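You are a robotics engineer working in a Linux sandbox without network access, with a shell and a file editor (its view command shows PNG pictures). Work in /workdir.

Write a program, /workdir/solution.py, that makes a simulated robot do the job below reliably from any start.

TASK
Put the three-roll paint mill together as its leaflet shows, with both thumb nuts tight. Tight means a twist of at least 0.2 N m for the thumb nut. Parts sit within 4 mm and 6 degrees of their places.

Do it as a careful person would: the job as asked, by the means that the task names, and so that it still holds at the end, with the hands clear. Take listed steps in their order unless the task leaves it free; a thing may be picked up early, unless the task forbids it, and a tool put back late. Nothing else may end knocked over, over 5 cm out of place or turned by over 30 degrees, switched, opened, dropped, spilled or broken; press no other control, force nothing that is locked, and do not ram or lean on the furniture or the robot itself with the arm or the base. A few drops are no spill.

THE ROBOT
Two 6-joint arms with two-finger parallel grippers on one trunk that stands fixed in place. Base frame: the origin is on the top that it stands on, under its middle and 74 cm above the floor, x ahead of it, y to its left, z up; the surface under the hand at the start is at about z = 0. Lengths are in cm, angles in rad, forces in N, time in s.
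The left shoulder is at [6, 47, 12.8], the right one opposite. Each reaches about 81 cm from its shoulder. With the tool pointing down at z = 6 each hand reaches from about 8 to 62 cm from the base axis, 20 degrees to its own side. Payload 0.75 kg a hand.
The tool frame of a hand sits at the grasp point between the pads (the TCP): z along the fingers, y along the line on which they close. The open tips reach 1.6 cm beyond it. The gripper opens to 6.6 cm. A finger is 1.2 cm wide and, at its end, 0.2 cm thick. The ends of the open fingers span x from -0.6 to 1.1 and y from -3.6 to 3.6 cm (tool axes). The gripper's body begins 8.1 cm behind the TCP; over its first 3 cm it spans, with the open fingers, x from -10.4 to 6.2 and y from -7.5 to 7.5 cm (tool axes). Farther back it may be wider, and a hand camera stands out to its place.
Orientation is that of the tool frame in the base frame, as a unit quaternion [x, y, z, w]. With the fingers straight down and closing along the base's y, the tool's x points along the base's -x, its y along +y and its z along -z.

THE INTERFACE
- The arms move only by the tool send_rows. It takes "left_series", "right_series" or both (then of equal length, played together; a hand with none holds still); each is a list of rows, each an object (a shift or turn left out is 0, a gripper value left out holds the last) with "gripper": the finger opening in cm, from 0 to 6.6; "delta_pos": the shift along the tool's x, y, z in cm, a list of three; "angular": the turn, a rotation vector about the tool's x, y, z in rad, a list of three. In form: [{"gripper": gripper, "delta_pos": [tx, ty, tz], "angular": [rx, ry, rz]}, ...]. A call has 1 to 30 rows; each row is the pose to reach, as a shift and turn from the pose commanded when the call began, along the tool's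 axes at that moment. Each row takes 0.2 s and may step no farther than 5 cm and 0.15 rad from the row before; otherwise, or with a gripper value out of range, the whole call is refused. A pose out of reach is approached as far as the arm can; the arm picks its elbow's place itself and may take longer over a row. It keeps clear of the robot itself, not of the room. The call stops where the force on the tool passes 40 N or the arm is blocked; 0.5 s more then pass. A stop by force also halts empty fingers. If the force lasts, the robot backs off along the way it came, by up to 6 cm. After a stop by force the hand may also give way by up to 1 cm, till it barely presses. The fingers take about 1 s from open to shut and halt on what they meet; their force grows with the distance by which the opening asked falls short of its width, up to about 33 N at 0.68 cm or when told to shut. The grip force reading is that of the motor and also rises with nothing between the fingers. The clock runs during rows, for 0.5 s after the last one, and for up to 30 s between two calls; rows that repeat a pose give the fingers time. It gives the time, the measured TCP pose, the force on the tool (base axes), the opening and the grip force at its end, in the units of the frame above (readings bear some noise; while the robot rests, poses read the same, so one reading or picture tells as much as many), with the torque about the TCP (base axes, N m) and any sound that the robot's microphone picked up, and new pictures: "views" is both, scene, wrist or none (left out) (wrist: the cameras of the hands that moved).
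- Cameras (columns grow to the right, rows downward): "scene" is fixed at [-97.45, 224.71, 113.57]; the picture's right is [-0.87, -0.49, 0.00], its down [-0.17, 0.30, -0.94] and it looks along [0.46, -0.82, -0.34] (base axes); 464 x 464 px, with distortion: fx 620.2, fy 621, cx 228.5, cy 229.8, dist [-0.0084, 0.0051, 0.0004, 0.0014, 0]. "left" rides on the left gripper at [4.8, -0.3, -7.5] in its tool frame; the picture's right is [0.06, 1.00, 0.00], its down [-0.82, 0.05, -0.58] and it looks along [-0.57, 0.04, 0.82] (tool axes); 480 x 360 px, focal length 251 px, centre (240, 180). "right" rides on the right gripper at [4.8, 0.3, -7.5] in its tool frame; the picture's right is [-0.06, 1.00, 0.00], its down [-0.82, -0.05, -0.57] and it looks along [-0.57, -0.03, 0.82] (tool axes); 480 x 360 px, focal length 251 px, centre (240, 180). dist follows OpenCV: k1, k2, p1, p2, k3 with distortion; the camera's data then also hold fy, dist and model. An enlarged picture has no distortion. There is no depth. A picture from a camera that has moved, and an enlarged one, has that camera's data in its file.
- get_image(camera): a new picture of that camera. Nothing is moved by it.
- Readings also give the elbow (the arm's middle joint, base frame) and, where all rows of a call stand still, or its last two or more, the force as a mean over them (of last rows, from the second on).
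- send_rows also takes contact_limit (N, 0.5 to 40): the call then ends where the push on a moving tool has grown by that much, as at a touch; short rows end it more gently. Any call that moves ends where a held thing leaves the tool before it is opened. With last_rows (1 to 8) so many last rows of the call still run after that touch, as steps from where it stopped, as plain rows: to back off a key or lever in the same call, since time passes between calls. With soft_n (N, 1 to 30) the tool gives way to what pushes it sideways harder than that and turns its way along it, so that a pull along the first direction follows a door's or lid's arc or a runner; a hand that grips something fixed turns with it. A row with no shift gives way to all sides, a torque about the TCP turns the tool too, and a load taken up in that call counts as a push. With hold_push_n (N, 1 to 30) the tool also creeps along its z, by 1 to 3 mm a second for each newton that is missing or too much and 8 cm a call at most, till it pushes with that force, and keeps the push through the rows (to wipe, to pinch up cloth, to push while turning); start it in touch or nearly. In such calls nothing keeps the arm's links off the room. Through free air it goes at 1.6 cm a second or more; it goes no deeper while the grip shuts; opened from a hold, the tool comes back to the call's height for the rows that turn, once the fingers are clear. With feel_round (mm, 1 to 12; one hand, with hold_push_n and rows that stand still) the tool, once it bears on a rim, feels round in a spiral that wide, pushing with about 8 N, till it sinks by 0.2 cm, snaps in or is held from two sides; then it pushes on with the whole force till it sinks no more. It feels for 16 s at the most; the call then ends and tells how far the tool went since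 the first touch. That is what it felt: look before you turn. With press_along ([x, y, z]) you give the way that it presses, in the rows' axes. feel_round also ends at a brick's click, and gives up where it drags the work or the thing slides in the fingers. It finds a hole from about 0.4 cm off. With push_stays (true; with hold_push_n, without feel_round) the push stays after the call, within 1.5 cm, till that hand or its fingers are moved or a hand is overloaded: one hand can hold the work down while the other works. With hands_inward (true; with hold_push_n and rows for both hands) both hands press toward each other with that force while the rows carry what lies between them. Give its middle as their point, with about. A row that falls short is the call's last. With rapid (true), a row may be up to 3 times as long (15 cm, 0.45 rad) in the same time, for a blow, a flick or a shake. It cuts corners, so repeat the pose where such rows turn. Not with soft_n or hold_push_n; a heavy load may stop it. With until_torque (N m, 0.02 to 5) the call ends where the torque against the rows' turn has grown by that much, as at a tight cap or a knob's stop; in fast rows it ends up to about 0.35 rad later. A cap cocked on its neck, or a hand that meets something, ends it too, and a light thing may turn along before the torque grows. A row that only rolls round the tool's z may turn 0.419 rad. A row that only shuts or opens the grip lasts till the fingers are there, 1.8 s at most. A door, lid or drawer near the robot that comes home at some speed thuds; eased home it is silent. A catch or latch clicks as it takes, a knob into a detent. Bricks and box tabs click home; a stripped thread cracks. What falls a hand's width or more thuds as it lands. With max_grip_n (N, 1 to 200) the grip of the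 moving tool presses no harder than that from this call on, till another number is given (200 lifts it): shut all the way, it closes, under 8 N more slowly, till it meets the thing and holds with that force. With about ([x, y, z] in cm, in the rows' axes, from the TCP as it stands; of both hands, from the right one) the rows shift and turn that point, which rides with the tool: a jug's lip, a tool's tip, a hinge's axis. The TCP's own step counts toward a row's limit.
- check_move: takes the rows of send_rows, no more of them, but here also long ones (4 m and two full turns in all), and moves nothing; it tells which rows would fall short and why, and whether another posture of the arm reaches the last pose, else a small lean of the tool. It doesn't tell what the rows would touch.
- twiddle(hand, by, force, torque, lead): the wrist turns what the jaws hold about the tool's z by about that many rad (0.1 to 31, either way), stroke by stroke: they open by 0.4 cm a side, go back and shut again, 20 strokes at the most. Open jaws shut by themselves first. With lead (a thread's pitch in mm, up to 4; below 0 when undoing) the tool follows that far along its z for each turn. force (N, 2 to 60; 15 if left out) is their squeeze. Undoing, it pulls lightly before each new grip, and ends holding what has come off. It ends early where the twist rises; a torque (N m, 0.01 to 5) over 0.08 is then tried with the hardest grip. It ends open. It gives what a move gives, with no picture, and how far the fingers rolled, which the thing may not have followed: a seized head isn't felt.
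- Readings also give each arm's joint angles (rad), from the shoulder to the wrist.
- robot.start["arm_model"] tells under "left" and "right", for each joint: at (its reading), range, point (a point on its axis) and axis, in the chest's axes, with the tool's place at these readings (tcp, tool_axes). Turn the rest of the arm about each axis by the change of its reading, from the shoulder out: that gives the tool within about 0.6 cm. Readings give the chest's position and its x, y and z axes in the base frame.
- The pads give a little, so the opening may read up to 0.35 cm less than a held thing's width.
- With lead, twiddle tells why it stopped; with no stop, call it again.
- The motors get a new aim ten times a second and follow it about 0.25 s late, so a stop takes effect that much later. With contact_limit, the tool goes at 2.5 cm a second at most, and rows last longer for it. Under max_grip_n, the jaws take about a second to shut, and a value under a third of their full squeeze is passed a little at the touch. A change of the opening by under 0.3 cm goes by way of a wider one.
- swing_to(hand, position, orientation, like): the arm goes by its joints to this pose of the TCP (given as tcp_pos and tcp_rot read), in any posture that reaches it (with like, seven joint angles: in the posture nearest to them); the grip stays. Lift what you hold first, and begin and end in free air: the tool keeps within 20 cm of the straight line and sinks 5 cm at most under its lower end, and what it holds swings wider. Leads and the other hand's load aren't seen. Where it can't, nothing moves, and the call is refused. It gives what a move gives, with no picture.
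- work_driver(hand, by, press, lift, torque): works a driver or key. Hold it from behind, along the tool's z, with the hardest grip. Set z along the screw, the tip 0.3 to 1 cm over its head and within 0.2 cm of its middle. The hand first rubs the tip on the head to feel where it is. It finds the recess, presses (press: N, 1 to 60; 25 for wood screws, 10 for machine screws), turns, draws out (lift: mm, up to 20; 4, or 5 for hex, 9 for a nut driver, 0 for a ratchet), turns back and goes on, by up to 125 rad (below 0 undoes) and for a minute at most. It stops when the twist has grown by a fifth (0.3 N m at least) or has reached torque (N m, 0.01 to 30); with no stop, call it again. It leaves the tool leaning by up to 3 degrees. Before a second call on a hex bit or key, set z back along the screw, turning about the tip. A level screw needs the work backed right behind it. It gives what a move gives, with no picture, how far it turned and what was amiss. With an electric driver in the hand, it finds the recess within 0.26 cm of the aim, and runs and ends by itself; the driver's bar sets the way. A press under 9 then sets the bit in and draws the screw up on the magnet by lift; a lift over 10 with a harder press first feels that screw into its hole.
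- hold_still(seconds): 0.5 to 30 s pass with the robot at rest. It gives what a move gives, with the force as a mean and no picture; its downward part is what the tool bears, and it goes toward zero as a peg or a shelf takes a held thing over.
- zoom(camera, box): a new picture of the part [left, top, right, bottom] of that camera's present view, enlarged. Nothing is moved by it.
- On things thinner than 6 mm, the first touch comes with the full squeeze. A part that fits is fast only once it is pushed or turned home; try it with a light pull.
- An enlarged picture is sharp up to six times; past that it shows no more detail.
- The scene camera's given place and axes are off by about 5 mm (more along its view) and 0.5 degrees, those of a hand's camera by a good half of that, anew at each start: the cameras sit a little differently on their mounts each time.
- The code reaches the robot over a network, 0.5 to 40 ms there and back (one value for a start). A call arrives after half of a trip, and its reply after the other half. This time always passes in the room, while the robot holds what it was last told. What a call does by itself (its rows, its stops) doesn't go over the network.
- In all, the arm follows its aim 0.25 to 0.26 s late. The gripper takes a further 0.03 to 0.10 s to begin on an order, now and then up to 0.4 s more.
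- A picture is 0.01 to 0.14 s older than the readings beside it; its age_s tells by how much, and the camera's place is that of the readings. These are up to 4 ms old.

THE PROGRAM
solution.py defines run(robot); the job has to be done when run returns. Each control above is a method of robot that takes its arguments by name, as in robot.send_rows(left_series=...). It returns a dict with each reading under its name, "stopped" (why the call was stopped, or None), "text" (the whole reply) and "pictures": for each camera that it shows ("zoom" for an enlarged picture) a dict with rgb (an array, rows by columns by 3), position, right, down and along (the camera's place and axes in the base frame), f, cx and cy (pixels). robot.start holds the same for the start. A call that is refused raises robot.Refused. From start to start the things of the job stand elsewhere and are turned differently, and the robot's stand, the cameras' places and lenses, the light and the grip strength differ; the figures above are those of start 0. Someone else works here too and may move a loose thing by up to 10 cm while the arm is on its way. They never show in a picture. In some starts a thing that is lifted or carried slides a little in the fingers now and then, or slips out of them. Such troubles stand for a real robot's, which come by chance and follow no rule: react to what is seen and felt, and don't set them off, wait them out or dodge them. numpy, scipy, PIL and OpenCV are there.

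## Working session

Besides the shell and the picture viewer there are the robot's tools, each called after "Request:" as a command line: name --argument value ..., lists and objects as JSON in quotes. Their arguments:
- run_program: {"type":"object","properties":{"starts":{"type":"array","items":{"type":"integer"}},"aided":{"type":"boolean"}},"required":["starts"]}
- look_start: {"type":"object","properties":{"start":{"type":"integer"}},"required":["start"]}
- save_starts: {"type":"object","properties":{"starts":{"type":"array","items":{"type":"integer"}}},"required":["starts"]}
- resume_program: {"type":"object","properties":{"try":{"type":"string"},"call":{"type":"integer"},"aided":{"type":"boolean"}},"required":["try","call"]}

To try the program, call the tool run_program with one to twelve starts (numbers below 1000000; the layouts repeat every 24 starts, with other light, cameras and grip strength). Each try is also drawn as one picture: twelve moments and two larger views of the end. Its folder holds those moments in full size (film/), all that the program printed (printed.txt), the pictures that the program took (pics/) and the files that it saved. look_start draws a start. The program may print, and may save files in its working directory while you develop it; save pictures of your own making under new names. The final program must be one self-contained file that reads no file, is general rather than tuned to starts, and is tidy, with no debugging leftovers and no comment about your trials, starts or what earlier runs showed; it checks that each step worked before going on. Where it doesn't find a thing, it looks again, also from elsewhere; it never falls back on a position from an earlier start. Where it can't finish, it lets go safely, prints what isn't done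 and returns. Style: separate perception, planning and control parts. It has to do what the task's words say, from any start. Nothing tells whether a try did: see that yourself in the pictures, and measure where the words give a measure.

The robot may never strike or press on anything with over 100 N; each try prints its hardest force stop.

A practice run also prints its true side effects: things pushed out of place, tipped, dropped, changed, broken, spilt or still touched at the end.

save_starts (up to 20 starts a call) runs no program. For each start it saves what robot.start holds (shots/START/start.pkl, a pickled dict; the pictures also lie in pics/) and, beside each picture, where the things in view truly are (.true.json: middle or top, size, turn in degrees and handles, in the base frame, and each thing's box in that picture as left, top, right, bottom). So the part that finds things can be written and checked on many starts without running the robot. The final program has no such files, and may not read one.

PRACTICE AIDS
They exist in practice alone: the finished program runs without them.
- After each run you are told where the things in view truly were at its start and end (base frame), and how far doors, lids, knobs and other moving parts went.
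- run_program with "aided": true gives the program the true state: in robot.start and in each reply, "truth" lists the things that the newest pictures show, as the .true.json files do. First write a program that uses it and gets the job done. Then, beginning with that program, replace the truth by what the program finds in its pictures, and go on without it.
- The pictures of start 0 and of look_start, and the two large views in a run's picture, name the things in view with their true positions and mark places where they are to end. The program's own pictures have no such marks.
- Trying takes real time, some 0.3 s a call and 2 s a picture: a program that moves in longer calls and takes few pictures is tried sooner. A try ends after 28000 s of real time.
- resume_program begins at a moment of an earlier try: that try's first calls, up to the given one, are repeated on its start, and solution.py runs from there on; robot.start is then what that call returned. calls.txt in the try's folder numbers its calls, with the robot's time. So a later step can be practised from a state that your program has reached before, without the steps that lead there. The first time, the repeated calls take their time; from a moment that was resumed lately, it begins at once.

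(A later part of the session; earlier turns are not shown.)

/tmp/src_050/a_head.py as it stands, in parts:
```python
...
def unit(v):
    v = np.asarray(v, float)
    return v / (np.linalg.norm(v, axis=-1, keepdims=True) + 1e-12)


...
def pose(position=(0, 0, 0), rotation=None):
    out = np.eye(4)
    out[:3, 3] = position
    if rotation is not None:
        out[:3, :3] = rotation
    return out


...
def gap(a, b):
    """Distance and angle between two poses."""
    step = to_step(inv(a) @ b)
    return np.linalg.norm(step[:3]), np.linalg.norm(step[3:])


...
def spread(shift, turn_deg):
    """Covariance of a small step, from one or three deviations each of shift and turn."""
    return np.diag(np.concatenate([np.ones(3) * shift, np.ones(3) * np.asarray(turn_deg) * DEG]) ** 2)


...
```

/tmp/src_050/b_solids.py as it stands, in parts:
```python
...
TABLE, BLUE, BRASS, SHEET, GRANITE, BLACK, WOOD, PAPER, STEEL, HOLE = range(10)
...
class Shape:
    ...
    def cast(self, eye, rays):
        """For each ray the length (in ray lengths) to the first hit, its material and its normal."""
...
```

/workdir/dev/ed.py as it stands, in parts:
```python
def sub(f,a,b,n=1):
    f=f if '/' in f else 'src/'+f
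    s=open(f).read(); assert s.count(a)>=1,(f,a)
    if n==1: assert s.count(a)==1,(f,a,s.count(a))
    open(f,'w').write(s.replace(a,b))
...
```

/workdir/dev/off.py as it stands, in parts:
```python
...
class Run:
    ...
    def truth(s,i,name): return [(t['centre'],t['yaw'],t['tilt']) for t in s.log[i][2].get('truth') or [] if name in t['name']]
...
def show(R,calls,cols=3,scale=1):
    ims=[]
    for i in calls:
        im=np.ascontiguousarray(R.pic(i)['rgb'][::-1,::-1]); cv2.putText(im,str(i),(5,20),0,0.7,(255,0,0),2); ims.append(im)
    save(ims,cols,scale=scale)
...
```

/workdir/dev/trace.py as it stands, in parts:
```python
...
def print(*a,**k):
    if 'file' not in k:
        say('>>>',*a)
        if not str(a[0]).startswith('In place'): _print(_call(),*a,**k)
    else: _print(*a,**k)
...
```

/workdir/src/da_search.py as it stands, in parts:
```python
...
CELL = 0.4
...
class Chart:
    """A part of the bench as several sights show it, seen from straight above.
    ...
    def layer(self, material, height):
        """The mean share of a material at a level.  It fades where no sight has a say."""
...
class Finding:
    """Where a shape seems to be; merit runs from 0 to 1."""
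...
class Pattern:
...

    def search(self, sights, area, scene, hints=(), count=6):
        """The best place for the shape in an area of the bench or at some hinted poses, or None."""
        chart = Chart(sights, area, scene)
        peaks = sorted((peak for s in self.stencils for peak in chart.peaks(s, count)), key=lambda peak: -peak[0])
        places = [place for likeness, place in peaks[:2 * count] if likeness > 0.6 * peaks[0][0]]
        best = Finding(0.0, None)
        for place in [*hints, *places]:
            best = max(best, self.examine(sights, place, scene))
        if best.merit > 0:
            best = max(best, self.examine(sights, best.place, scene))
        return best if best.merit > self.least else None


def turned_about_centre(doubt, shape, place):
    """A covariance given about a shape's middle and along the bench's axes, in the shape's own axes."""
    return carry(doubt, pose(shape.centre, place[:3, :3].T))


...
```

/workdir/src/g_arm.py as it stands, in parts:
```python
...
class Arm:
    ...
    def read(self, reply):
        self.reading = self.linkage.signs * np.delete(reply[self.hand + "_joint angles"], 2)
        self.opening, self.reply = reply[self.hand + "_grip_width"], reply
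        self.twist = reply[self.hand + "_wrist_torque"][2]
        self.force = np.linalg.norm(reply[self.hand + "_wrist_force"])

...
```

Request:
run_program --starts '[138,139,141,142]' --aided true

```text
start 138: the program ran to its end; ended at 1423 s after 876 calls; force stops 0; side effects: none; picture: runs/056_start138/film.png
truly, at the start (base frame, cm): two-gear roll middle [48.4, -6.0, 2.3], turned -78.0 degrees; brass-gear roll middle [19.2, -6.1, 2.3], turned 93.0 degrees; black-gear roll middle [44.3, 6.4, 2.0], turned 174.0 degrees; bearing comb middle [28.5, -24.0, 1.9], turned 137.0 degrees; bearing comb middle [32.7, -44.4, 1.9], turned -76.0 degrees; steel hopper middle [42.2, -22.5, 2.0], turned -155.0 degrees; steel apron chute middle [55.0, -44.5, 0.9], turned 77.0 degrees; roll mill crank middle [33.4, -34.0, 5.1], turned 90.0 degrees; thumb nut middle [45.9, -40.5, 0.8], turned -16.0 degrees; thumb nut middle [19.5, -39.6, 0.8], turned -92.0 degrees; steel barrel middle [33.4, 40.5, 3.1], turned -90.0 degrees; leaflet middle [59.7, 53.0, 13.3], turned -90.0 degrees; piston middle [32.4, 32.5, 4.1], turned -90.0 degrees; brass screw cap middle [24.4, 41.0, 0.8], turned 90.0 degrees; palm knob middle [23.9, 34.0, 1.2], turned 90.0 degrees; tube socket middle [40.9, 72.0, 2.1], turned -90.0 degrees
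truly, at the end (base frame, cm): two-gear roll middle [33.4, -4.2, 7.3], turned -90.0 degrees; brass-gear roll middle [37.5, -4.7, 7.3], turned -90.0 degrees; black-gear roll middle [29.3, -3.6, 7.3], turned -90.0 degrees; bearing comb middle [33.4, 1.6, 9.8], turned -90.0 degrees; bearing comb middle [33.3, -9.7, 9.8], turned -90.0 degrees; steel hopper middle [35.6, -4.0, 11.5], turned -90.0 degrees; steel apron chute middle [23.4, -4.0, 4.9], turned -90.0 degrees; roll mill crank middle [41.4, -15.2, 5.1], turned 101.0 degrees; thumb nut middle [31.4, -9.6, 11.3], turned -61.0 degrees; thumb nut middle [31.3, 1.6, 11.3], turned -32.0 degrees; steel barrel middle [33.4, 40.5, 3.1], turned -90.0 degrees; brass screw cap middle [24.4, 41.0, 0.8], turned 90.0 degrees; palm knob middle [23.9, 34.0, 1.2], turned 90.0 degrees; leaflet middle [59.7, 53.0, 13.3], turned -90.0 degrees
695 Trouble: the hopper does not show where it was
876 The mill is put together and both nuts are tight.
876 cpu 73

start 139: the program ran to its end; ended at 1042 s after 599 calls; force stops 0; side effects: none; picture: runs/056_start139/film.png
truly, at the start (base frame, cm): two-gear roll middle [12.6, 15.6, 2.3], turned -136.0 degrees; brass-gear roll middle [27.7, 17.0, 3.4], turned -90.0 degrees; black-gear roll middle [42.2, 26.9, 2.0], turned -129.0 degrees; bearing comb middle [48.1, 6.4, 1.9], turned -7.0 degrees; bearing comb middle [21.5, -16.4, 1.9], turned -149.0 degrees; steel hopper middle [42.9, -24.8, 2.0], turned -77.0 degrees; steel apron chute middle [38.7, -49.1, 0.9], turned -8.0 degrees; roll mill crank middle [33.4, -34.0, 5.1], turned 90.0 degrees; thumb nut middle [36.2, -38.2, 0.8], turned 10.0 degrees; thumb nut middle [49.8, -25.1, 0.8], turned -99.0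 degrees; piston middle [32.4, 32.5, 4.1], turned -90.0 degrees; leaflet middle [63.7, -9.2, 13.3], turned -87.0 degrees; palm knob middle [23.9, 34.0, 1.2], turned 90.0 degrees; steel barrel middle [33.4, 40.5, 3.1], turned -90.0 degrees
truly, at the end (base frame, cm): two-gear roll middle [33.4, -4.0, 7.3], turned -90.0 degrees; brass-gear roll middle [37.5, -4.5, 7.3], turned -90.0 degrees; black-gear roll middle [29.3, -3.3, 7.3], turned -90.0 degrees; bearing comb middle [53.1, 8.6, 1.5], turned -178.0 degrees; bearing comb middle [33.4, 1.6, 9.8], turned -90.0 degrees; steel hopper middle [42.9, -24.8, 2.0], turned -77.0 degrees; steel apron chute middle [38.7, -49.1, 0.9], turned -8.0 degrees; roll mill crank middle [33.4, -34.0, 5.1], turned 90.0 degrees; thumb nut middle [36.2, -38.2, 0.8], turned 10.0 degrees; thumb nut middle [49.8, -25.1, 0.8], turned -99.0 degrees; brass screw cap middle [24.4, 41.0, 0.8], turned 90.0 degrees; piston middle [32.4, 32.5, 4.1], turned -90.0 degrees; palm knob middle [23.9, 34.0, 1.2], turned 90.0 degrees; leaflet middle [59.8, 53.0, 13.3], turned -90.0 degrees
211 Trouble: stopped in row 8 (left hand): the held thing left the tool
304 Trouble: stopped in row 7 (left hand): the held thing left the tool
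322 Trouble: the bearing comb is not where it was
413 Trouble: no bearing comb is to be seen
451 Trouble: no bearing comb is to be seen
486 Trouble: no bearing comb is to be seen
524 Trouble: no bearing comb is to be seen
558 Trouble: no bearing comb is to be seen
596 Trouble: no bearing comb is to be seen
596 Giving up: a step has failed 6 times
599 Not done: bearing comb, thumb nut, thumb nut, hopper, apron chute, crank
599 cpu 153

start 141: the program ran to its end; ended at 1296 s after 830 calls; force stops 0; side effects: none; picture: runs/056_start141/film.png
truly, at the start (base frame, cm): two-gear roll middle [34.9, 17.5, 3.4], turned -90.0 degrees; brass-gear roll middle [15.2, -2.9, 2.3], turned -49.0 degrees; black-gear roll middle [47.5, -2.4, 2.0], turned -108.0 degrees; bearing comb middle [14.3, -24.3, 1.9], turned -95.0 degrees; bearing comb middle [34.8, -20.3, 1.9], turned -92.0 degrees; steel hopper middle [47.1, -23.8, 2.0], turned -119.0 degrees; steel apron chute middle [40.7, -47.8, 0.9], turned 48.0 degrees; roll mill crank middle [33.4, -34.0, 5.1], turned 90.0 degrees; thumb nut middle [14.4, -30.7, 0.8], turned -143.0 degrees; thumb nut middle [24.4, -27.8, 0.8], turned 163.0 degrees; steel barrel middle [33.4, 40.5, 3.1], turned -90.0 degrees; leaflet middle [59.8, 53.0, 13.3], turned -90.0 degrees; piston middle [32.4, 32.5, 4.1], turned -90.0 degrees; palm knob middle [23.9, 34.0, 1.2], turned 90.0 degrees; tube socket middle [40.9, 72.0, 2.1], turned -90.0 degrees; yoke middle [33.4, 72.8, 1.6], turned -90.0 degrees
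truly, at the end (base frame, cm): two-gear roll middle [33.4, -4.1, 7.3], turned -90.0 degrees; brass-gear roll middle [37.5, -4.5, 7.3], turned -90.0 degrees; black-gear roll middle [29.3, -3.5, 7.3], turned -90.0 degrees; bearing comb middle [33.3, -9.6, 9.8], turned -90.0 degrees; bearing comb middle [33.4, 1.7, 9.8], turned -90.0 degrees; steel hopper middle [35.6, -3.9, 11.5], turned -90.0 degrees; steel apron chute middle [23.4, -4.0, 4.9], turned -90.0 degrees; roll mill crank middle [41.4, -15.3, 5.1], turned 77.0 degrees; thumb nut middle [31.3, -9.6, 11.3], turned -108.0 degrees; thumb nut middle [31.3, 1.6, 11.3], turned 35.0 degrees; piston middle [32.4, 32.5, 4.1], turned -90.0 degrees; palm knob middle [23.9, 34.0, 1.2], turned 90.0 degrees
543 Trouble: stopped in row 8 (right hand): the held thing left the tool
830 The mill is put together and both nuts are tight.
830 cpu 68

start 142: the program ran to its end; ended at 1362 s after 843 calls; force stops 0; side effects: none; picture: runs/056_start142/film.png
truly, at the start (base frame, cm): two-gear roll middle [42.5, 26.0, 2.3], turned 177.0 degrees; brass-gear roll middle [44.3, 9.7, 2.3], turned -5.0 degrees; black-gear roll middle [19.9, 18.9, 2.0], turned 106.0 degrees; bearing comb middle [16.4, -14.3, 1.9], turned 130.0 degrees; bearing comb middle [29.5, -19.6, 1.9], turned 39.0 degrees; steel hopper middle [43.4, -20.3, 2.0], turned 155.0 degrees; steel apron chute middle [54.7, -40.7, 0.9], turned -118.0 degrees; roll mill crank middle [33.4, -34.0, 5.1], turned 90.0 degrees; thumb nut middle [40.0, -29.0, 0.8], turned -152.0 degrees; thumb nut middle [17.2, -37.4, 0.8], turned 13.0 degrees; piston middle [32.4, 32.5, 4.1], turned -90.0 degrees; leaflet middle [65.0, -2.3, 13.3], turned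 -91.0 degrees; palm knob middle [23.9, 34.0, 1.2], turned 90.0 degrees; steel barrel middle [33.4, 40.5, 3.1], turned -90.0 degrees; brass screw cap middle [24.4, 41.0, 0.8], turned 90.0 degrees
truly, at the end (base frame, cm): two-gear roll middle [33.4, -4.0, 7.3], turned -90.0 degrees; brass-gear roll middle [37.5, -4.5, 7.3], turned -90.0 degrees; black-gear roll middle [29.2, -3.6, 7.3], turned -90.0 degrees; bearing comb middle [33.4, -9.7, 9.8], turned -90.0 degrees; bearing comb middle [33.5, 1.5, 9.8], turned -90.0 degrees; steel hopper middle [35.7, -4.0, 11.5], turned 90.0 degrees; steel apron chute middle [23.4, -4.0, 4.9], turned -90.0 degrees; roll mill crank middle [41.4, -15.2, 5.1], turned 100.0 degrees; thumb nut middle [31.3, 1.6, 11.3], turned -22.0 degrees; thumb nut middle [31.3, -9.6, 11.3], turned 160.0 degrees; steel barrel middle [33.4, 40.5, 3.1], turned -90.0 degrees; brass screw cap middle [24.4, 41.0, 0.8], turned 90.0 degrees; piston middle [32.4, 32.5, 4.1], turned -90.0 degrees; palm knob middle [23.9, 34.0, 1.2], turned 90.0 degrees; leaflet middle [59.8, 53.0, 13.3], turned -90.0 degrees
843 The mill is put together and both nuts are tight.
843 cpu 65
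```

```bash
cd /workdir; awk '$1>=290' runs/056_start139/trace.txt | grep -v -e push -e rub | cut -c1-260; python3 - <<'E'
exec(open('dev/off.py').read())
R=Run('056_start139')
L=[i for i in range(300,400) if R.log[i][0]=='get_image']
print(L)
for i in L[:8]: print(i,R.truth(i,'comb'))
show(R,L[:9],3,0.75)
E
```

```text
303    held s0.69 n211 d[-0.03 -0.    0.01] [ 0.1 -0.2  0.4] w 1.55 [47.81  6.17  6.13] y-7 true [47.9, 6.7, 6.0] y-6 t1
304 >>> Trouble: stopped in row 7 (left hand): the held thing left the tool
314   refind bearing comb False [0, 0] [45.41  3.76  2.19] y-24 up [-0.1 -0.1  1. ] moved 0.0 true [53.1, 8.6, 1.5] y-178 t148
318   refind bearing comb False [0, 0] [45.41  3.76  2.19] y-24 up [-0.1 -0.1  1. ] moved 0.0 true [53.1, 8.6, 1.5] y-178 t148
322   refind bearing comb False [0, 0] [45.41  3.76  2.19] y-24 up [-0.1 -0.1  1. ] moved 0.0 true [53.1, 8.6, 1.5] y-178 t148
322 >>> Trouble: the bearing comb is not where it was
331   refind bearing comb True [0.6] [ 20.98 -16.5    1.93] y-149 up [ 0. -0.  1.] moved 0.2 true [21.5, -16.4, 1.9] y-149 t0
331    misfit left -7.68 across 21.74 angle 59.0
331 TAKE bearing comb right slant 1 at [-2.05  0.    1.87] open 3.6 cost 0.1 out [[0.0, 0.0, 5.0]]
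335    measure s0.89 n469 d[ 0.12  0.09 -0.01] [ 0.2  0.2 -0.1] a0.94 [ 21.12 -16.56   1.92] y-150 true [21.5, -16.4, 1.9] y-149 t0
339    measure s0.86 n497 d[ 0.01 -0.04 -0.07] [0.1 0.1 0.1] a0.94 [ 21.09 -16.58   1.85] y-149 true [21.5, -16.4, 1.9] y-149 t0
348    held s0.77 n208 d[-0.12  0.02 -0.02] [0.2 1.4 0.4] w 1.55 [ 20.83 -16.56   6.52] y-149 true [21.2, -16.5, 6.6] y-148 t0
351    held s0.87 n207 d[ 0.02 -0.    0.04] [-0.  -0.5 -0. ] w 1.55 [33.55  1.38 16.17] y-91 true [33.5, 1.6, 16.2] y-91 t1
351    frame True s0.71 n159 d[ 0.08 -0.03  0.01] [0.  0.1 0.1]
354    held s0.82 n208 d[0.   0.   0.05] [ 0.  -0.3 -0.1] w 1.55 [33.17  1.5  12.16] y-90 true [33.2, 1.7, 12.2] y-90 t0
354    frame False s0.66 n42 d[ 0.05 -0.03  0.  ] [-0.  0. -0.]
354  SEAT short 0.0 [ 1.1   0.74  0.74 -0.01  1.66 -2.02]
367    held s0.72 n159 d[ 0.01 -0.    0.03] [ 0.1 -0.3 -0. ] w 1.53 [33.33  1.41  9.99] y-90 true [33.4, 1.6, 9.9] y-90 t0
367    misfit left 0.38 across 0.05 angle 0.7
376    frame True s0.68 n345 d[-0.2  -0.01  0.08] [0.1 0.1 0. ]
378    measure s0.58 n741 d[-0.07 -0.03  0.16] [-1.  -0.2 -0.1] a0.87 [33.23  1.4   9.77] y-90 true [33.4, 1.6, 9.8] y-90 t0
378    misfit left 0.16 across 0.08 angle 1.0
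378 >>> In place: bearing comb
378 CHECKPOINT 4 call 378
413 SURVEY 3 [('crank', [32.0, -34.0, 5.0]), ('apron', [37.0, -49.0, 1.0]), ('hoppe', [42.0, -25.0, 2.0]), ('thumb', [35.0, -38.0, 1.0]), ('thumb', [49.0, -25.0, 1.0])] [33.21 -4.2  -0.02]
413 >>> Trouble: no bearing comb is to be seen
451 SURVEY 3 [('crank', [32.0, -34.0, 5.0]), ('apron', [38.0, -49.0, 1.0]), ('hoppe', [42.0, -25.0, 2.0]), ('thumb', [49.0, -25.0, 1.0]), ('thumb', [35.0, -38.0, 1.0])] [33.21 -4.2  -0.02]
451 >>> Trouble: no bearing comb is to be seen
486 SURVEY 3 [('crank', [32.0, -34.0, 5.0]), ('apron', [37.0, -49.0, 1.0]), ('hoppe', [42.0, -25.0, 2.0]), ('thumb', [35.0, -38.0, 1.0]), ('thumb', [49.0, -25.0, 1.0])] [33.21 -4.2  -0.02]
486 >>> Trouble: no bearing comb is to be seen
524 SURVEY 3 [('crank', [32.0, -34.0, 5.0]), ('apron', [37.0, -49.0, 1.0]), ('hoppe', [42.0, -25.0, 2.0]), ('thumb', [35.0, -38.0, 1.0]), ('thumb', [49.0, -25.0, 1.0])] [33.21 -4.2  -0.02]
524 >>> Trouble: no bearing comb is to be seen
558 SURVEY 3 [('crank', [32.0, -34.0, 5.0]), ('apron', [37.0, -49.0, 1.0]), ('hoppe', [42.0, -25.0, 2.0]), ('thumb', [35.0, -38.0, 1.0]), ('thumb', [49.0, -26.0, 1.0])] [33.21 -4.2  -0.02]
558 >>> Trouble: no bearing comb is to be seen
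596 SURVEY 3 [('crank', [32.0, -34.0, 5.0]), ('apron', [38.0, -49.0, 1.0]), ('hoppe', [42.0, -25.0, 2.0]), ('thumb', [35.0, -38.0, 1.0]), ('thumb', [49.0, -25.0, 1.0])] [33.21 -4.2  -0.02]
596 >>> Trouble: no bearing comb is to be seen
596 >>> Giving up: a step has failed 6 times
599 >>> Not done: bearing comb, thumb nut, thumb nut, hopper, apron chute, crank
599 >>> cpu 153
[303, 310, 313, 317, 321, 327, 330, 334, 338, 348, 351, 354, 367, 376, 377, 381, 383, 385, 387, 389, 391, 396, 398]
303 [([47.9, 6.7, 6.0], -6.0, 1), ([21.5, -16.4, 1.9], -149.0, 0)]
310 [([53.1, 8.6, 1.5], -178.0, 148), ([21.5, -16.4, 1.9], -149.0, 0)]
313 [([53.1, 8.6, 1.5], -178.0, 148), ([21.5, -16.4, 1.9], -149.0, 0)]
317 [([53.1, 8.6, 1.5], -178.0, 148), ([21.5, -16.4, 1.9], -149.0, 0)]
321 [([53.1, 8.6, 1.5], -178.0, 148), ([21.5, -16.4, 1.9], -149.0, 0)]
327 [([53.1, 8.6, 1.5], -178.0, 148), ([21.5, -16.4, 1.9], -149.0, 0)]
330 [([53.1, 8.6, 1.5], -178.0, 148), ([21.5, -16.4, 1.9], -149.0, 0)]
334 [([53.1, 8.6, 1.5], -178.0, 148), ([21.5, -16.4, 1.9], -149.0, 0)]
```

View /tmp/m0.png

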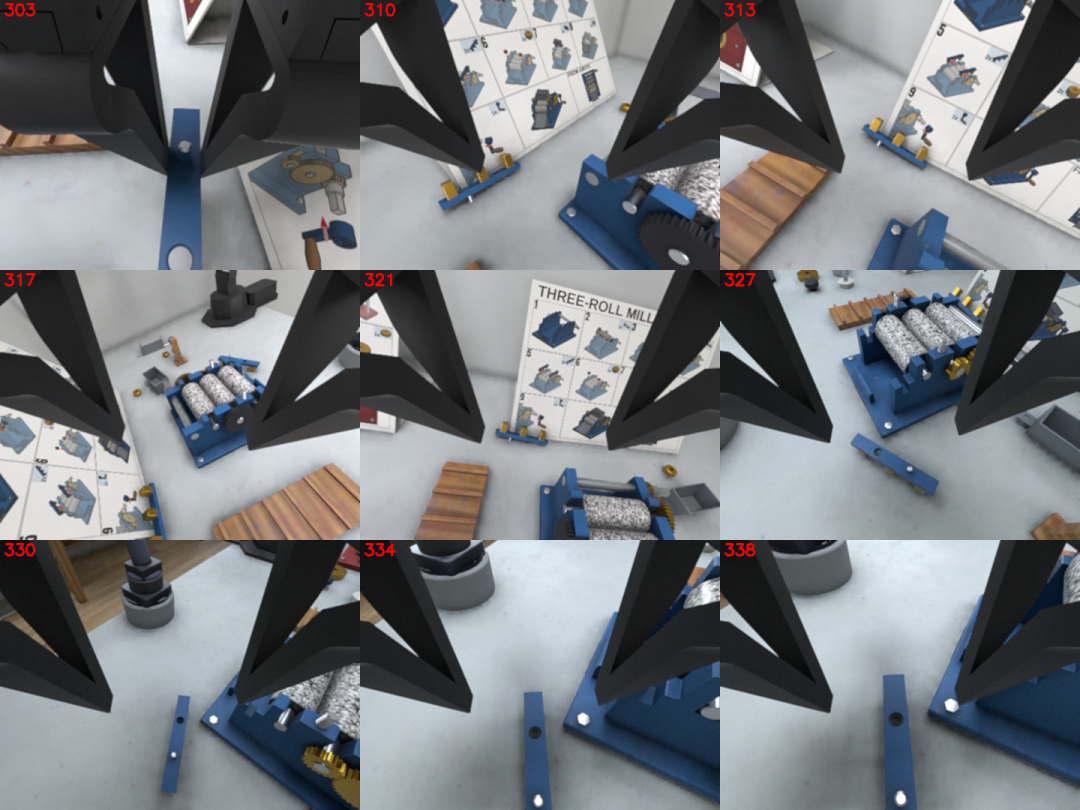

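```bash
cd /workdir && for f in runs/0[3-5]*/trace.txt; do awk -v f=$f '/TAKE/{k=$3" "$4} /left the tool|fingers read/{n=$1; w=1} w&&/refind/{i=index($0,"true"); print f, n, k, ($0~/True/?"found":"LOST"), substr($0,i); w=0}' $f; done | cut -c6-130 | sed 's/\/trace.txt//' | grep -v ' -$' | awk '{print}' | tail -90; cat dev/x_drop.py; sed -n 72,124p src/c_models.py
```

```text
031_start5 639 apron chute found true [22.7, -3.3, 5.6] y-81 t38
034_start0 415 thumb nut found true [48.9, -10.4, 0.8] y124 t0
034_start10 86 black-gear roll found true [33.2, -4.0, 3.2] y9 t29
034_start10 119 black-gear roll found true [43.0, 26.2, 2.3] y167 t69
034_start15 500 thumb nut LOST true [31.3, 1.6, 11.4] y-43 t0
034_start15 540 thumb nut LOST true [31.3, 1.6, 11.4] y-26 t0
034_start2 544 thumb nut found true [39.6, -36.8, 0.8] y-167 t0
034_start9 589 thumb nut found true [44.7, -30.4, 2.0] y-67 t0
036_start10 469 thumb nut found true [31.4, 1.6, 12.1] y-125 t0
036_start10 498 thumb nut LOST true [31.3, 1.6, 12.1] y-120 t0
036_start5 88 two-gear roll found true [38.5, 17.6, 3.4] y-90 t130
036_start5 118 two-gear roll found true [38.5, 17.7, 3.4] y-90 t131
036_start5 156 two-gear roll found true [38.5, 17.4, 3.4] y-90 t127
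036_start5 808 hopper right found true [49.3, -17.8, 1.8] y145 t78
039_start10 595 thumb nut LOST true [23.4, -37.0, 1.2] y-116 t90
040_start0 93 bearing comb found true [50.8, -24.6, 1.9] y-38 t0
040_start0 121 bearing comb found true [50.8, -24.9, 1.9] y-33 t0
040_start0 201 bearing comb found true [12.0, -21.6, 0.8] y127 t90
040_start0 321 thumb nut found true [49.6, -0.3, 0.8] y-125 t180
040_start0 492 thumb nut found true [21.8, -19.3, 1.2] y87 t90
040_start0 611 hopper right found true [40.2, -22.8, 1.8] y-62 t78
040_start0 726 apron chute found true [41.5, -44.0, 0.9] y89 t0
040_start0 805 crank right found true [36.1, -23.9, 1.0] y4 t86
040_start1 98 bearing comb found true [17.2, 4.5, 0.8] y162 t90
040_start1 214 bearing comb LOST true [23.5, -33.5, 0.8] y-62 t90
040_start1 342 thumb nut found true [14.9, -4.1, 1.2] y111 t90
040_start1 531 thumb nut found true [15.4, -30.7, 0.8] y5 t180
040_start1 690 hopper right found true [34.0, -45.6, 1.8] y-146 t78
040_start1 818 apron chute found true [62.9, -45.3, 0.9] y143 t0
040_start1 885 crank right found true [29.1, -33.4, 1.0] y-94 t86
040_start14 94 bearing comb found true [45.4, -24.0, 0.8] y2 t90
040_start9 93 bearing comb found true [31.4, -19.8, 0.8] y28 t90
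040_start9 248 bearing comb found true [11.3, -13.4, 0.8] y-69 t90
040_start9 362 thumb nut found true [19.3, 2.2, 0.8] y89 t180
040_start9 534 thumb nut found true [10.6, -41.8, 1.2] y-133 t90
040_start9 588 hopper right found true [42.8, -31.2, 2.0] y-35 t0
040_start9 671 apron chute found true [25.5, -42.3, 0.9] y140 t0
040_start9 752 crank right found true [26.2, -39.4, 1.0] y-38 t86
041_start10 382 bearing comb found true [32.9, -48.2, 1.9] y-103 t0
041_start10 457 thumb nut found true [49.7, -29.9, 0.8] y-103 t0
044_start14 678 hopper right found true [4.5, -13.0, 1.8] y106 t78
048_start26 97 two-gear roll found true [39.9, 1.4, 3.4] y47 t52
048_start26 361 bearing comb found true [44.3, -43.3, 0.8] y48 t90
048_start26 433 bearing comb found true [49.6, -34.8, 0.8] y-89 t90
048_start26 461 bearing comb found true [20.2, -57.0, 1.9] y-118 t0
048_start26 582 bearing comb found true [42.2, -39.8, 1.7] y-164 t85
048_start26 713 thumb nut LOST true [38.0, -39.3, 0.8] y-155 t0
048_start26 850 thumb nut found true [52.1, 8.5, 1.2] y144 t90
048_start26 928 thumb nut found true [29.2, -25.8, 0.8] y28 t0
048_start26 1109 crank right found true [38.5, -41.5, 1.0] y-93 t86
048_start30 369 thumb nut LOST true [33.1, -2.4, 2.4] y-173 t90
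048_start30 1150 apron chute found true [42.4, -26.0, 0.9] y90 t0
048_start30 1232 crank right found true [43.3, -17.6, 2.4] y-102 t3
048_start33 95 two-gear roll LOST true [38.9, 9.1, 7.7] y84 t92
048_start33 245 brass-gear roll found true [28.5, -2.2, 7.2] y28 t60
048_start33 991 thumb nut found true [16.8, 7.2, 0.8] y60 t0
048_start33 1683 apron chute found true [30.2, -39.8, 0.9] y167 t0
048_start33 2208 crank right LOST true [40.5, -25.9, 3.2] y-88 t87
048_start38 94 two-gear roll found true [48.5, 13.3, 2.3] y89 t7
048_start38 256 black-gear roll found true [38.5, 18.2, 3.4] y90 t58
048_start38 339 bearing comb found true [53.6, -4.9, 1.5] y-2 t141
048_start38 519 thumb nut found true [47.1, -24.1, 1.1] y57 t48
048_start38 603 thumb nut LOST true [31.3, 1.6, 12.0] y160 t0
048_start38 705 hopper right found true [6.4, -18.9, 1.8] y136 t78
048_start38 791 apron chute found true [41.4, -27.7, 0.9] y-161 t0
048_start38 819 apron chute found true [41.2, -27.7, 0.9] y-161 t0
048_start38 902 crank right found true [41.6, -20.8, 2.4] y-87 t3
048_start38 980 crank right found true [40.4, -18.1, 1.0] y-51 t86
050_start58 120 black-gear roll found true [43.0, 26.2, 2.3] y167 t69
050_start62 200 black-gear roll found true [34.1, 24.0, 2.0] y14 t96
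050_start62 503 thumb nut found true [48.3, -24.9, 0.8] y60 t0
050_start62 809 crank right found true [40.9, -16.2, 2.4] y-76 t3
051_start87 94 black-gear roll found true [32.5, -4.4, 3.2] y-29 t6
051_start92 300 brass-gear roll found true [12.4, 15.2, 2.3] y112 t64
051_start92 518 bearing comb found true [22.6, -21.4, 0.8] y79 t90
052_start122 101 two-gear roll found true [33.4, -14.0, 7.3] y-90 t11
052_start122 419 thumb nut found true [31.4, -8.4, 12.1] y46 t0
053_start125 223 black-gear roll found true [52.9, 10.6, 2.0] y-82 t123
054_start131 496 thumb nut found true [30.2, -31.2, 0.8] y-100 t0
054_start132 151 brass-gear roll found true [22.3, 9.4, 2.3] y173 t71
054_start132 606 thumb nut found true [46.7, -31.0, 0.8] y-87 t180
054_start132 809 thumb nut found true [44.7, -19.3, 2.0] y13 t0
054_start132 929 apron chute found true [23.4, -4.2, 4.9] y-90 t30
056_start139 211 black-gear roll found true [41.8, 27.1, 2.0] y-128 t5
056_start139 304 bearing comb LOST true [53.1, 8.6, 1.5] y-178 t148
056_start141 543 thumb nut found true [8.9, -16.5, 0.8] y-142 t0
DROP=LEAFLET_ORDER; DROPPED={}
_bring=Handler.bring
def bring(c,arm,seat):
    thing=arm.held; k=thing.kind; n=sum(x.kind is k and x.seat is not None for x in c.world.things)
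    if k in DROP and (k,n) not in DROPPED and RNG.uniform()<(0.35 if k in ROLLS else 1 if k is CRANK else 0.7):
        lookouts = k.detour[:1] or [k.way_in + height * Z for height in (8, 6, 4, 2, 1)]
        goal=c.joints_at(arm,*[c.calibration.frame()@shifted(seat,s)@inv(arm.in_hand) for s in lookouts])
        route=plan_route(c.room(arm),arm.joints,goal); path=np.vstack([joint_line(a,b,3.0) for a,b in itertools.pairwise([arm.joints]+route)])
        share=RNG.uniform(0.05,SHARE); arm.follow(list(path[:1+int(share*len(path))])); DROPPED[k,n]=1
        arm.grip(min(6.6,arm.width+1.5)); arm.send([{}]*6); arm.grip(0)
        say('DROPPED',k.name,'share %.2f'%share,'from',(arm.tool@arm.in_hand)[:3,3],'true',_t(k.name,arm.tool[:3,3]))
        c.check_hold(arm)
    DROPPED[k,n]=1
    _bring(c,arm,seat)
Handler.bring=bring
SHARE=0.7
wrap_method(Handler,'set_down',lambda c,r,b,arm,p: say('  PUT',b.kind.name,'true',_t(b.kind.name,p[:3,3])),lambda c,arm,p: arm.held)
Fitter.tighten=lambda c,seat: None
NUT_RUN=0.9
_sits=Handler.sits
Handler.sits=lambda c,th,above=0: _sits(c,th,0.9 if th.kind is NUT else above)
@recorded
def run(robot):
    global RNG
    START[0]=robot.start; RNG=np.random.default_rng(int(abs(robot.start['left_tcp_pos'][0]*100))+SEED); c=Job(robot); c.prepare(); c.persist(c.clear_frame)
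    for kind in DROP:
        for seat in kind.seats:
            try: c.persist(c.fill,kind,seat); print('In place',kind.name)
            except Trouble as e:
                print('FAILED',kind.name)
                try: c.recover()
                except Trouble as e: print('stuck',e); return
                for t in c.world.loose(kind):
                    if t.handled: c.world.things.remove(t); break
                c.world.things.append(Thing(kind,c.calibration.frame()@seat)); c.world.things[-1].seat=seat
SEED=1


def crank_shape():
    """The origin is in the hub's inner face; y points toward the mill and the arm hangs down."""
    return Shape([Cylinder(1, -2.0, 0, 1.1, BLUE), box((-0.6, 0.6), (-0.88, -0.21), (-4.97, -0.9), BLUE),
                  Cylinder(1, -4.7, -0.88, 0.68, WOOD, (0, 0, -4.43), 0.4),
                  box((-0.56, 0.56), (-2.01, 0.01), (-0.56, 0.56), HOLE, 0.5)])


def post_shape():
    """The wooden post on which the crank waits, in the crank's axes."""
    return Shape([box((-0.89, 0.89), (0.02, 1.38), (-6.48, 1.5), WOOD), box((-2, 2), (-1.2, 2), (-7.25, -6.48), WOOD),
                  box((-0.48, 0.48), (-2, 0.02), (-0.48, 0.48), STEEL, 0)])


def rack_shape():
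    """The ribbed board that rolls may lie on."""
    return Shape([box((-10.4, 10.4), (-3.55, 3.55), (0, 1.4), WOOD)]
                 + [box((x - 0.3, x + 0.3), (-3.55, 3.55), (1.4, 2.05), WOOD, 0.5) for x in np.linspace(-9, 9, 6)])


FRAME, POST, RACK = frame_shape(), post_shape(), rack_shape()

# The hand, in the tool's axes.  A finger is given by its sections: z, x from and to, and y from
# and to, measured outward from the pad.
FULL_OPENING, FINGERTIP, FINGER_MIDDLE = 6.6, 1.6, 0.4
FINGER_SECTIONS = [(FINGERTIP, 0.0, 0.98, -0.03, 0.12), (-2.0, -1.6, 1.58, 0.46, 2.07), (-3.3, -2.2, 2.3, 0.6, 2.8),
                   (-4.7, -2.8, 2.8, 0.75, 3.0), (-7.3, -2.4, 2.2, 0.9, 3.0)]
HAND_BODY = Shape([box((-2.4, 3.3), (-7.6, 7.6), (-10, -7.2), BLACK), box((3.3, 6.2), (-1.3, 1.3), (-9.6, -7.3), BLACK),
                   box((-10.5, -3), (-2.8, 2.8), (-14.2, -9.2), BLACK), box((-3.2, 3), (-3, 3), (-20, -10), BLACK),
                   box((-11.8, -11.7), (-2.4, 2.4), (-12.6, -10.3), BLACK)])


@functools.lru_cache(None)
def finger_shape(opening):
    solids = []
    for side in (-1, 1):
        rings = [[(x, side * (opening / 2 + y), z) for x in (x0, x1) for y in (y0, y1)]
                 for z, x0, x1, y0, y1 in FINGER_SECTIONS]
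        solids += [Polyhedron(a + b, BLACK, trust=float(a is rings[0])) for a, b in itertools.pairwise(rings)]
    return Shape(solids)


@functools.lru_cache(None)
def hand_points(opening):
    """Points on and between the fingers and all through the gripper's body, for collision checks.
    The fingers' shape is generous, for masking them in pictures; they are a tenth slimmer."""
    fingers = finger_shape(opening)
    fine, coarse = fingers.wire(0.45), fingers.wire(1.2)
    points = np.vstack([fine[fine[:, 2] > -2], coarse[coarse[:, 2] <= -2]])
    points[:, 1] = 0.9 * points[:, 1] + 0.05 * opening * np.sign(points[:, 1])
    gap_points = list(itertools.product([0], np.linspace(-0.3, 0.3, 3) * opening, (-3.5, -5.5)))
    return np.vstack([points, gap_points] + [solid.lattice(2.4) for solid in HAND_BODY.solids])
```

```bash
cd /workdir && cat dev/rerefind.py; sed -n 50,60p dev/off.py; grep -n "^def \|^class \|    def " src/a_head.py src/b_solids.py | cut -d: -f3- | cut -c1-110; sed -n '/^class Shape/,$p' src/b_solids.py | head -50; sed -n '/^def spread/,/^def carry/p' src/a_head.py
```

```text
exec(open('/workdir/dev/off.py').read())
import re
def rerefind(name,kinds):
    R=Run(name); ck=None; out=[]; seen=set()
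    for line in open(R.dir+'/trace.txt'):
        m=re.match(r'(\d+) CHECKPOINT (\d+)',line)
        if m: ck=m.group(2)+('c' if ck is None else ''); continue
        m=re.match(r'(\d+)   refind (.*?) (True|False)',line)
        if not m or KINDS[m.group(2)] not in kinds or (ck,m.group(2)) in seen: continue
        seen.add((ck,m.group(2)))
        c=offline(name+'/ck'+ck); n=int(m.group(1)); kind=KINDS[m.group(2)]
        S=[sight_at(R,c,i) for i in [i for i in range(n-12,n+1) if R.log[i][0]=='get_image'][-2:]]
        if not c.world.loose(kind): continue
        p=np.array(eval('['+','.join(re.search(r'\] \[(.*?)\]',line).group(1).split())+']'))
        th=min(c.world.loose(kind),key=lambda t:np.linalg.norm(t.centre-p)); E=[]; _e=Pattern.examine
        def ex(p,*a,**k):
            r=_e(p,*a,**k); E.append(r); return r
        Pattern.examine=ex; ok=c.refind(th,S,16); Pattern.examine=_e
        best=max(E); far=[f.merit for f in E if gap(f.place,best.place)[0]>2 or abs(f.place[:3,1]@best.place[:3,1]-1)>0.1]
        out.append('%s %.2f/%.2f%s'%(kind.name[:3],best.merit,max(far+[0]),'' if np.linalg.norm(th.centre-p)<1 else ' MOVED'))
    print(name,out,flush=True)
for n in sys.argv[1:]: rerefind(n,ROLLS)
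    hand=R.log[i][1]['camera']; arm=c.left if hand=='left' else c.right
    while hand+'_joint angles' not in R.log[i][2]: i-=1
    arm.read(R.log[i][2]); return arm
def fits(R,calls,tags=None,cols=3,base=0,scale=1):
    ims=[]; shapes={k.name:k.shape for k in LEAFLET_ORDER}; shapes.update(frame=FRAME,post=POST,rack=RACK)
    for c in calls:
        for i,t,n in R.notes:
            if t=='fit' and i+base==c and (tags is None or n['tag2'] in tags):
                v=View(R.pic(n['call']),n['gains'],(finger_shape(round(n['opening'],1)),inv(n['mount'])))
                im=draw(v,[(shapes[n['shape']],n['place'])],[(shapes[a],p) for a,p in n['others']],scale=scale); cv2.putText(im,'%d %s'%(c,n['tag2']),(5,20),0,0.7,(255,255,0),2); ims.append(im)
    save(ims,cols)
class Trouble(Exception):
def unit(v):
def skew(v):
def rot(vector):
def rotvec(matrix):
def pose(position=(0, 0, 0), rotation=None):
def inv(p):
def apply(p, points):
def shifted(p, shift):
def to_pose(step):
def to_step(p):
def between(a, b, share):
def gap(a, b):
def adjoint(p):
def spread(shift, turn_deg):
def carry(covariance, p):
def wrap(angle, period=2 * np.pi):
def heading(p):
class Polyhedron:
    def __init__(self, corners, material, trust=1.0):
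    def outline(self):
    def lattice(self, spacing):
class Cylinder:
    def __init__(self, axis, lo, hi, radius, material, at=(0, 0, 0), trust=1.0):
    def outline(self, count=None):
    def contour(self, eye):
def line_points(a, b):
def box(xs, ys, zs, material, trust=1.0):
def prism(axis, lo, hi, outline, material, trust=1.0):
class Shape:
    def __init__(self, solids):
    def _gather(lines_of_solids):
    def edges(self, eye):
    def wire(self, spacing):
    def distance(self, points, far):
    def cast(self, eye, rays):
def _hit_polyhedron(solid, eye, rays):
def _hit_cylinder(solid, eye, rays):
class Shape:
    """A rigid thing made of convex solids: it gives its edges and can be hit by rays."""

    def __init__(self, solids):
        self.solids = solids
        self.corners = np.vstack([s.corners for s in solids])
        self.centre, self.half = (self.corners.max(0) + self.corners.min(0)) / 2, np.ptp(self.corners, axis=0) / 2
        self.radius = np.linalg.norm(self.corners - self.centre, axis=1).max()
        self.fixed_edges = self._gather([(s, s.outline()) for s in solids if s.trust > 0])
        self.planes = np.vstack([s.planes for s in solids])
        self.first_planes = np.cumsum([0] + [len(s.planes) for s in solids[:-1]])

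    @staticmethod
    def _gather(lines_of_solids):
        rows = [np.column_stack([p, t, np.full(len(p), s.trust)]) for s, lines in lines_of_solids for p, t in lines]
        return np.vstack(rows) if rows else np.zeros((0, 7))

    def edges(self, eye):
        """Rows of point, direction and trust for all edges and contours, hidden ones too."""
        contours = [(s, s.contour(eye)) for s in self.solids if isinstance(s, Cylinder) and s.trust > 0]
        return np.vstack([self.fixed_edges, self._gather(contours)])

    def wire(self, spacing):
        """Points along all edges, and along the sides of cylinders, about so far apart."""
        lines = [p for s in self.solids for p, _ in s.outline()]
        lines += [line_points(s.corners[k], s.corners[k + 16])[0]
                  for s in self.solids if isinstance(s, Cylinder) for k in range(0, 16, 2)]
        points = np.vstack([self.corners] + lines)
        return points[np.unique(np.round(points / spacing), axis=0, return_index=True)[1]]

    def distance(self, points, far):
        """How far each point is from the shape at least (below 0 inside); exact only under `far`."""
        distance = (np.abs(points - self.centre) - self.half).max(1)
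        near = np.flatnonzero(distance < far)
        if len(near):
            beyond = self.planes[:, :3] @ points[near].T + self.planes[:, 3:]
            distance[near] = np.maximum(distance[near], np.maximum.reduceat(beyond, self.first_planes).min(0))
        return distance

    def cast(self, eye, rays):
        """For each ray the length (in ray lengths) to the first hit, its material and its normal."""
        depth, material, normal = np.full(len(rays), np.inf), np.full(len(rays), TABLE), np.zeros((len(rays), 3))
        for solid in self.solids:
            hit = _hit_cylinder if isinstance(solid, Cylinder) else _hit_polyhedron
            index, length, facing = hit(solid, eye, rays)
            nearer = length < depth[index]
            index = index[nearer]
            depth[index], material[index], normal[index] = length[nearer], solid.material, facing[nearer]
        return depth, material, normal

def spread(shift, turn_deg):
    """Covariance of a small step, from one or three deviations each of shift and turn."""
    return np.diag(np.concatenate([np.ones(3) * shift, np.ones(3) * np.asarray(turn_deg) * DEG]) ** 2)


def carry(covariance, p):
```

```bash
cd /workdir && cp -r src /tmp/src_056 && grep -n "def sight_at" -A8 dev/*.py | head -14; python3 - <<'E'
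exec(open('dev/ed.py').read())
sub('da_search.py','''    def search(self, sights, area, scene, hints=(), count=6):
        """The best place for the shape in an area of the bench or at some hinted poses, or None."""
        chart = Chart(sights, area, scene)
        peaks = sorted((peak for s in self.stencils for peak in chart.peaks(s, count)), key=lambda peak: -peak[0])
        places = [place for likeness, place in peaks[:2 * count] if likeness > 0.6 * peaks[0][0]]
        best = Finding(0.0, None)
        for place in [*hints, *places]:
''','''    def candidates(self, chart, count):
        peaks = sorted((peak for s in self.stencils for peak in chart.peaks(s, count)), key=lambda peak: -peak[0])
        return [place for likeness, place in peaks[:2 * count] if likeness > 0.6 * peaks[0][0]]

    def search(self, sights, area, scene, hints=(), count=6):
        """The best place for the shape in an area of the bench or at some hinted poses, or None."""
        best = Finding(0.0, None)
        for place in [*hints, *self.candidates(Chart(sights, area, scene), count)]:
''')
sub('da_search.py','''def turned_about_centre(''','''class TumbledPattern(Pattern):
    """Looks for a shape in any attitude and at any height, as when it leans on something or lies on the mill:
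    random poses climb to where the shape's surface falls on its own materials."""

    RISE, TOP = 0.6, 17

    def __init__(self, shape, least):
        super().__init__(shape, least, spread(0.6, 12))
        random, points, materials = np.random.default_rng(0), [], []
        for eye in shape.centre + 100 * unit(random.normal(size=(40, 3))):
            rays = shape.centre + shape.half * random.uniform(-1, 1, (10, 3)) - eye
            depth, material, _ = shape.cast(eye, rays)
            seen = (TABLE < material) & (material < PAPER)
            points, materials = points + list(eye + depth[seen, None] * rays[seen]), materials + list(material[seen])
        self.groups = {m: np.array(points)[np.equal(materials, m)][:30] - shape.centre for m in set(materials)}
        self.main = np.bincount(materials).argmax()

    def candidates(self, chart, count):
        volumes = {m: np.dstack([chart.layer(m, z) for z in np.arange(0, self.TOP, self.RISE)]) for m in self.groups}
        filled = np.minimum(sum(volumes.values()), 1)
        corner, step = np.append(chart.cells[0, 0], 0), np.array([CELL, CELL, self.RISE])

        def likeness(centres, turns):
            total = 0
            for material, points in self.groups.items():
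                index = (centres[:, None] + points @ turns.transpose(0, 2, 1) - corner) / step
                total = total + np.sqrt(len(points)) * ndimage.map_coordinates(volumes[material] + filled, index.T, order=1).mean(0)
            return total

        random = np.random.default_rng(0)
        odds = volumes[self.main].ravel().astype(float) ** 6 + 1e-12
        cells = np.column_stack(np.unravel_index(random.choice(len(odds), 8000, p=odds / odds.sum()), filled.shape))
        turns = Rotation.random(len(cells), random).as_matrix()
        centres = corner + step * cells - np.einsum("nij,nj->ni", turns, random.choice(self.groups[self.main], len(cells)))
        for keep, scatter in zip(np.geomspace(2000, 200, 25).astype(int), np.geomspace(1, 0.15, 25)):
            best = np.argsort(-likeness(centres, turns))[:keep]
            centres, turns = centres[best], turns[best]
            moved = centres + 0.8 * scatter * random.normal(size=(keep, 3))
            turned = Rotation.from_rotvec(0.4 * scatter * random.normal(size=(keep, 3))).as_matrix() @ turns
            better = likeness(moved, turned) > likeness(centres, turns)
            centres[better], turns[better] = moved[better], turned[better]
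        places = []
        for k in np.argsort(-likeness(centres, turns)):
            place = pose(centres[k], turns[k])
            if len(places) < 2 * count and all(np.greater(gap(place, other), (1.5, 0.5)).any() for other in places):
                places.append(place)
        return [place @ pose(-self.shape.centre) for place in places]


def turned_about_centre(''')
E
for r in 048_start26 048_start30 048_start33 048_start38 056_start139; do echo $r; grep -E "refind.*(False|t(4[0-9]|141|92|85|60|87)$)" runs/$r/trace.txt | cut -c1-150 | head -8; done
```

```text
dev/off.py:61:def sight_at(R,c,i):
dev/off.py-62-    arm=armat(R,c,i); F=(finger_shape(round(arm.opening,1)),inv(c.calibration.mount(arm.hand)))
dev/off.py-63-    s=Sight(arm.hand,arm.reading,c.calibration,View(R.pic(i),arm.gains,F))
dev/off.py-64-    if i+1<len(R.log) and R.log[i+1][0]=='zoom': s.views.append(View(R.pic(i+1),arm.gains,F))
dev/off.py-65-    return s
048_start26
591   refind bearing comb True [0, 0.48] [ 43.45 -39.3    1.76] y78 up [ 0.2 -1.   0.1] moved 5.8 true [42.2, -39.8, 1.7] y-164 t85
723   refind thumb nut False [0, 0] [ 35.51 -17.7   18.27] y-174 up [ 0. -0.  1.] moved 0.0 true [38.0, -39.3, 0.8] y-155 t0
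727   refind thumb nut False [0, 0] [ 35.51 -17.7   18.27] y-174 up [ 0. -0.  1.] moved 0.0 true [38.0, -39.3, 0.8] y-155 t0
730   refind thumb nut False [0, 0] [ 35.51 -17.7   18.27] y-174 up [ 0. -0.  1.] moved 0.0 true [38.0, -39.3, 0.8] y-155 t0
048_start30
383   refind thumb nut False [0, 0] [27.96  0.39 15.1 ] y-88 up [-0. -0.  1.] moved 0.0 true [33.1, -2.4, 2.4] y-173 t90
387   refind thumb nut False [0, 0] [27.96  0.39 15.1 ] y-88 up [-0. -0.  1.] moved 0.0 true [33.1, -2.4, 2.4] y-173 t90
390   refind thumb nut False [0, 0] [27.96  0.39 15.1 ] y-88 up [-0. -0.  1.] moved 0.0 true [33.1, -2.4, 2.4] y-173 t90
529   refind thumb nut False [0, 0] [68.3  28.28  1.27] y-90 up [-1.  0. -0.] moved 0.0 true [33.1, -2.4, 2.4] y-173 t90
533   refind thumb nut False [0, 0] [68.3  28.28  1.27] y-90 up [-1.  0. -0.] moved 0.0 true [33.1, -2.4, 2.4] y-173 t90
536   refind thumb nut False [0, 0] [68.3  28.28  1.27] y-90 up [-1.  0. -0.] moved 0.0 true [33.1, -2.4, 2.4] y-173 t90
048_start33
106   refind two-gear roll False [0] [38.34  5.26  2.95] y-90 up [ 0.2 -0.   1. ] moved 0.0 true [38.9, 9.1, 7.7] y84 t92
110   refind two-gear roll False [0] [38.34  5.26  2.95] y-90 up [ 0.2 -0.   1. ] moved 0.0 true [38.9, 9.1, 7.7] y84 t92
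113   refind two-gear roll False [0] [38.34  5.26  2.95] y-90 up [ 0.2 -0.   1. ] moved 0.0 true [38.9, 9.1, 7.7] y84 t92
156   refind two-gear roll True [0.15] [41.51 17.68  3.24] y-89 up [0. 0. 1.] moved 0.6 true [38.9, 9.1, 7.7] y84 t92
257   refind brass-gear roll True [0.24] [28.62 -3.18  3.66] y7 up [-0. -0.  1.] moved 17.2 true [28.5, -2.2, 7.2] y28 t60
267   refind brass-gear roll False [0] [28.62 -3.18  3.66] y7 up [-0. -0.  1.] moved 0.0 true [28.5, -2.2, 7.2] y28 t60
271   refind brass-gear roll False [0] [28.62 -3.18  3.66] y7 up [-0. -0.  1.] moved 0.0 true [28.5, -2.2, 7.2] y28 t60
274   refind brass-gear roll False [0] [28.62 -3.18  3.66] y7 up [-0. -0.  1.] moved 0.0 true [28.5, -2.2, 7.2] y28 t60
048_start38
348   refind bearing comb True [0, 0.27] [53.3  -3.98  1.06] y-176 up [-0.   1.  -0.1] moved 10.3 true [53.6, -4.9, 1.5] y-2 t141
356   refind bearing comb True [0, 0.51] [53.35 -4.15  1.15] y-178 up [-0.   0.8 -0.5] moved 0.9 true [53.6, -4.9, 1.5] y-2 t141
364   refind bearing comb True [0.56, 0.72] [53.48 -4.54  1.43] y-179 up [ 0.1  0.7 -0.8] moved 0.8 true [53.6, -4.9, 1.5] y-2 t141
372   refind bearing comb True [0.72, 0.72] [53.51 -4.59  1.48] y-179 up [ 0.1  0.6 -0.8] moved 0.1 true [53.6, -4.9, 1.5] y-2 t141
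380   refind bearing comb True [0.72, 0.71] [53.45 -4.58  1.49] y-179 up [ 0.1  0.6 -0.8] moved 0.1 true [53.6, -4.9, 1.5] y-2 t141
533   refind thumb nut True [0, 0.3] [ 47.05 -23.74   1.31] y-132 up [-1. -0. -0.] moved 1.5 true [47.1, -24.1, 1.1] y57 t48
613   refind thumb nut False [0, 0] [23.28 -3.56 15.16] y47 up [-0.  0.  1.] moved 0.0 true [31.3, 1.6, 12.0] y160 t0
617   refind thumb nut False [0, 0] [23.28 -3.56 15.16] y47 up [-0.  0.  1.] moved 0.0 true [31.3, 1.6, 12.0] y160 t0
056_start139
314   refind bearing comb False [0, 0] [45.41  3.76  2.19] y-24 up [-0.1 -0.1  1. ] moved 0.0 true [53.1, 8.6, 1.5] y-178 t148
318   refind bearing comb False [0, 0] [45.41  3.76  2.19] y-24 up [-0.1 -0.1  1. ] moved 0.0 true [53.1, 8.6, 1.5] y-178 t148
322   refind bearing comb False [0, 0] [45.41  3.76  2.19] y-24 up [-0.1 -0.1  1. ] moved 0.0 true [53.1, 8.6, 1.5] y-178 t148
```

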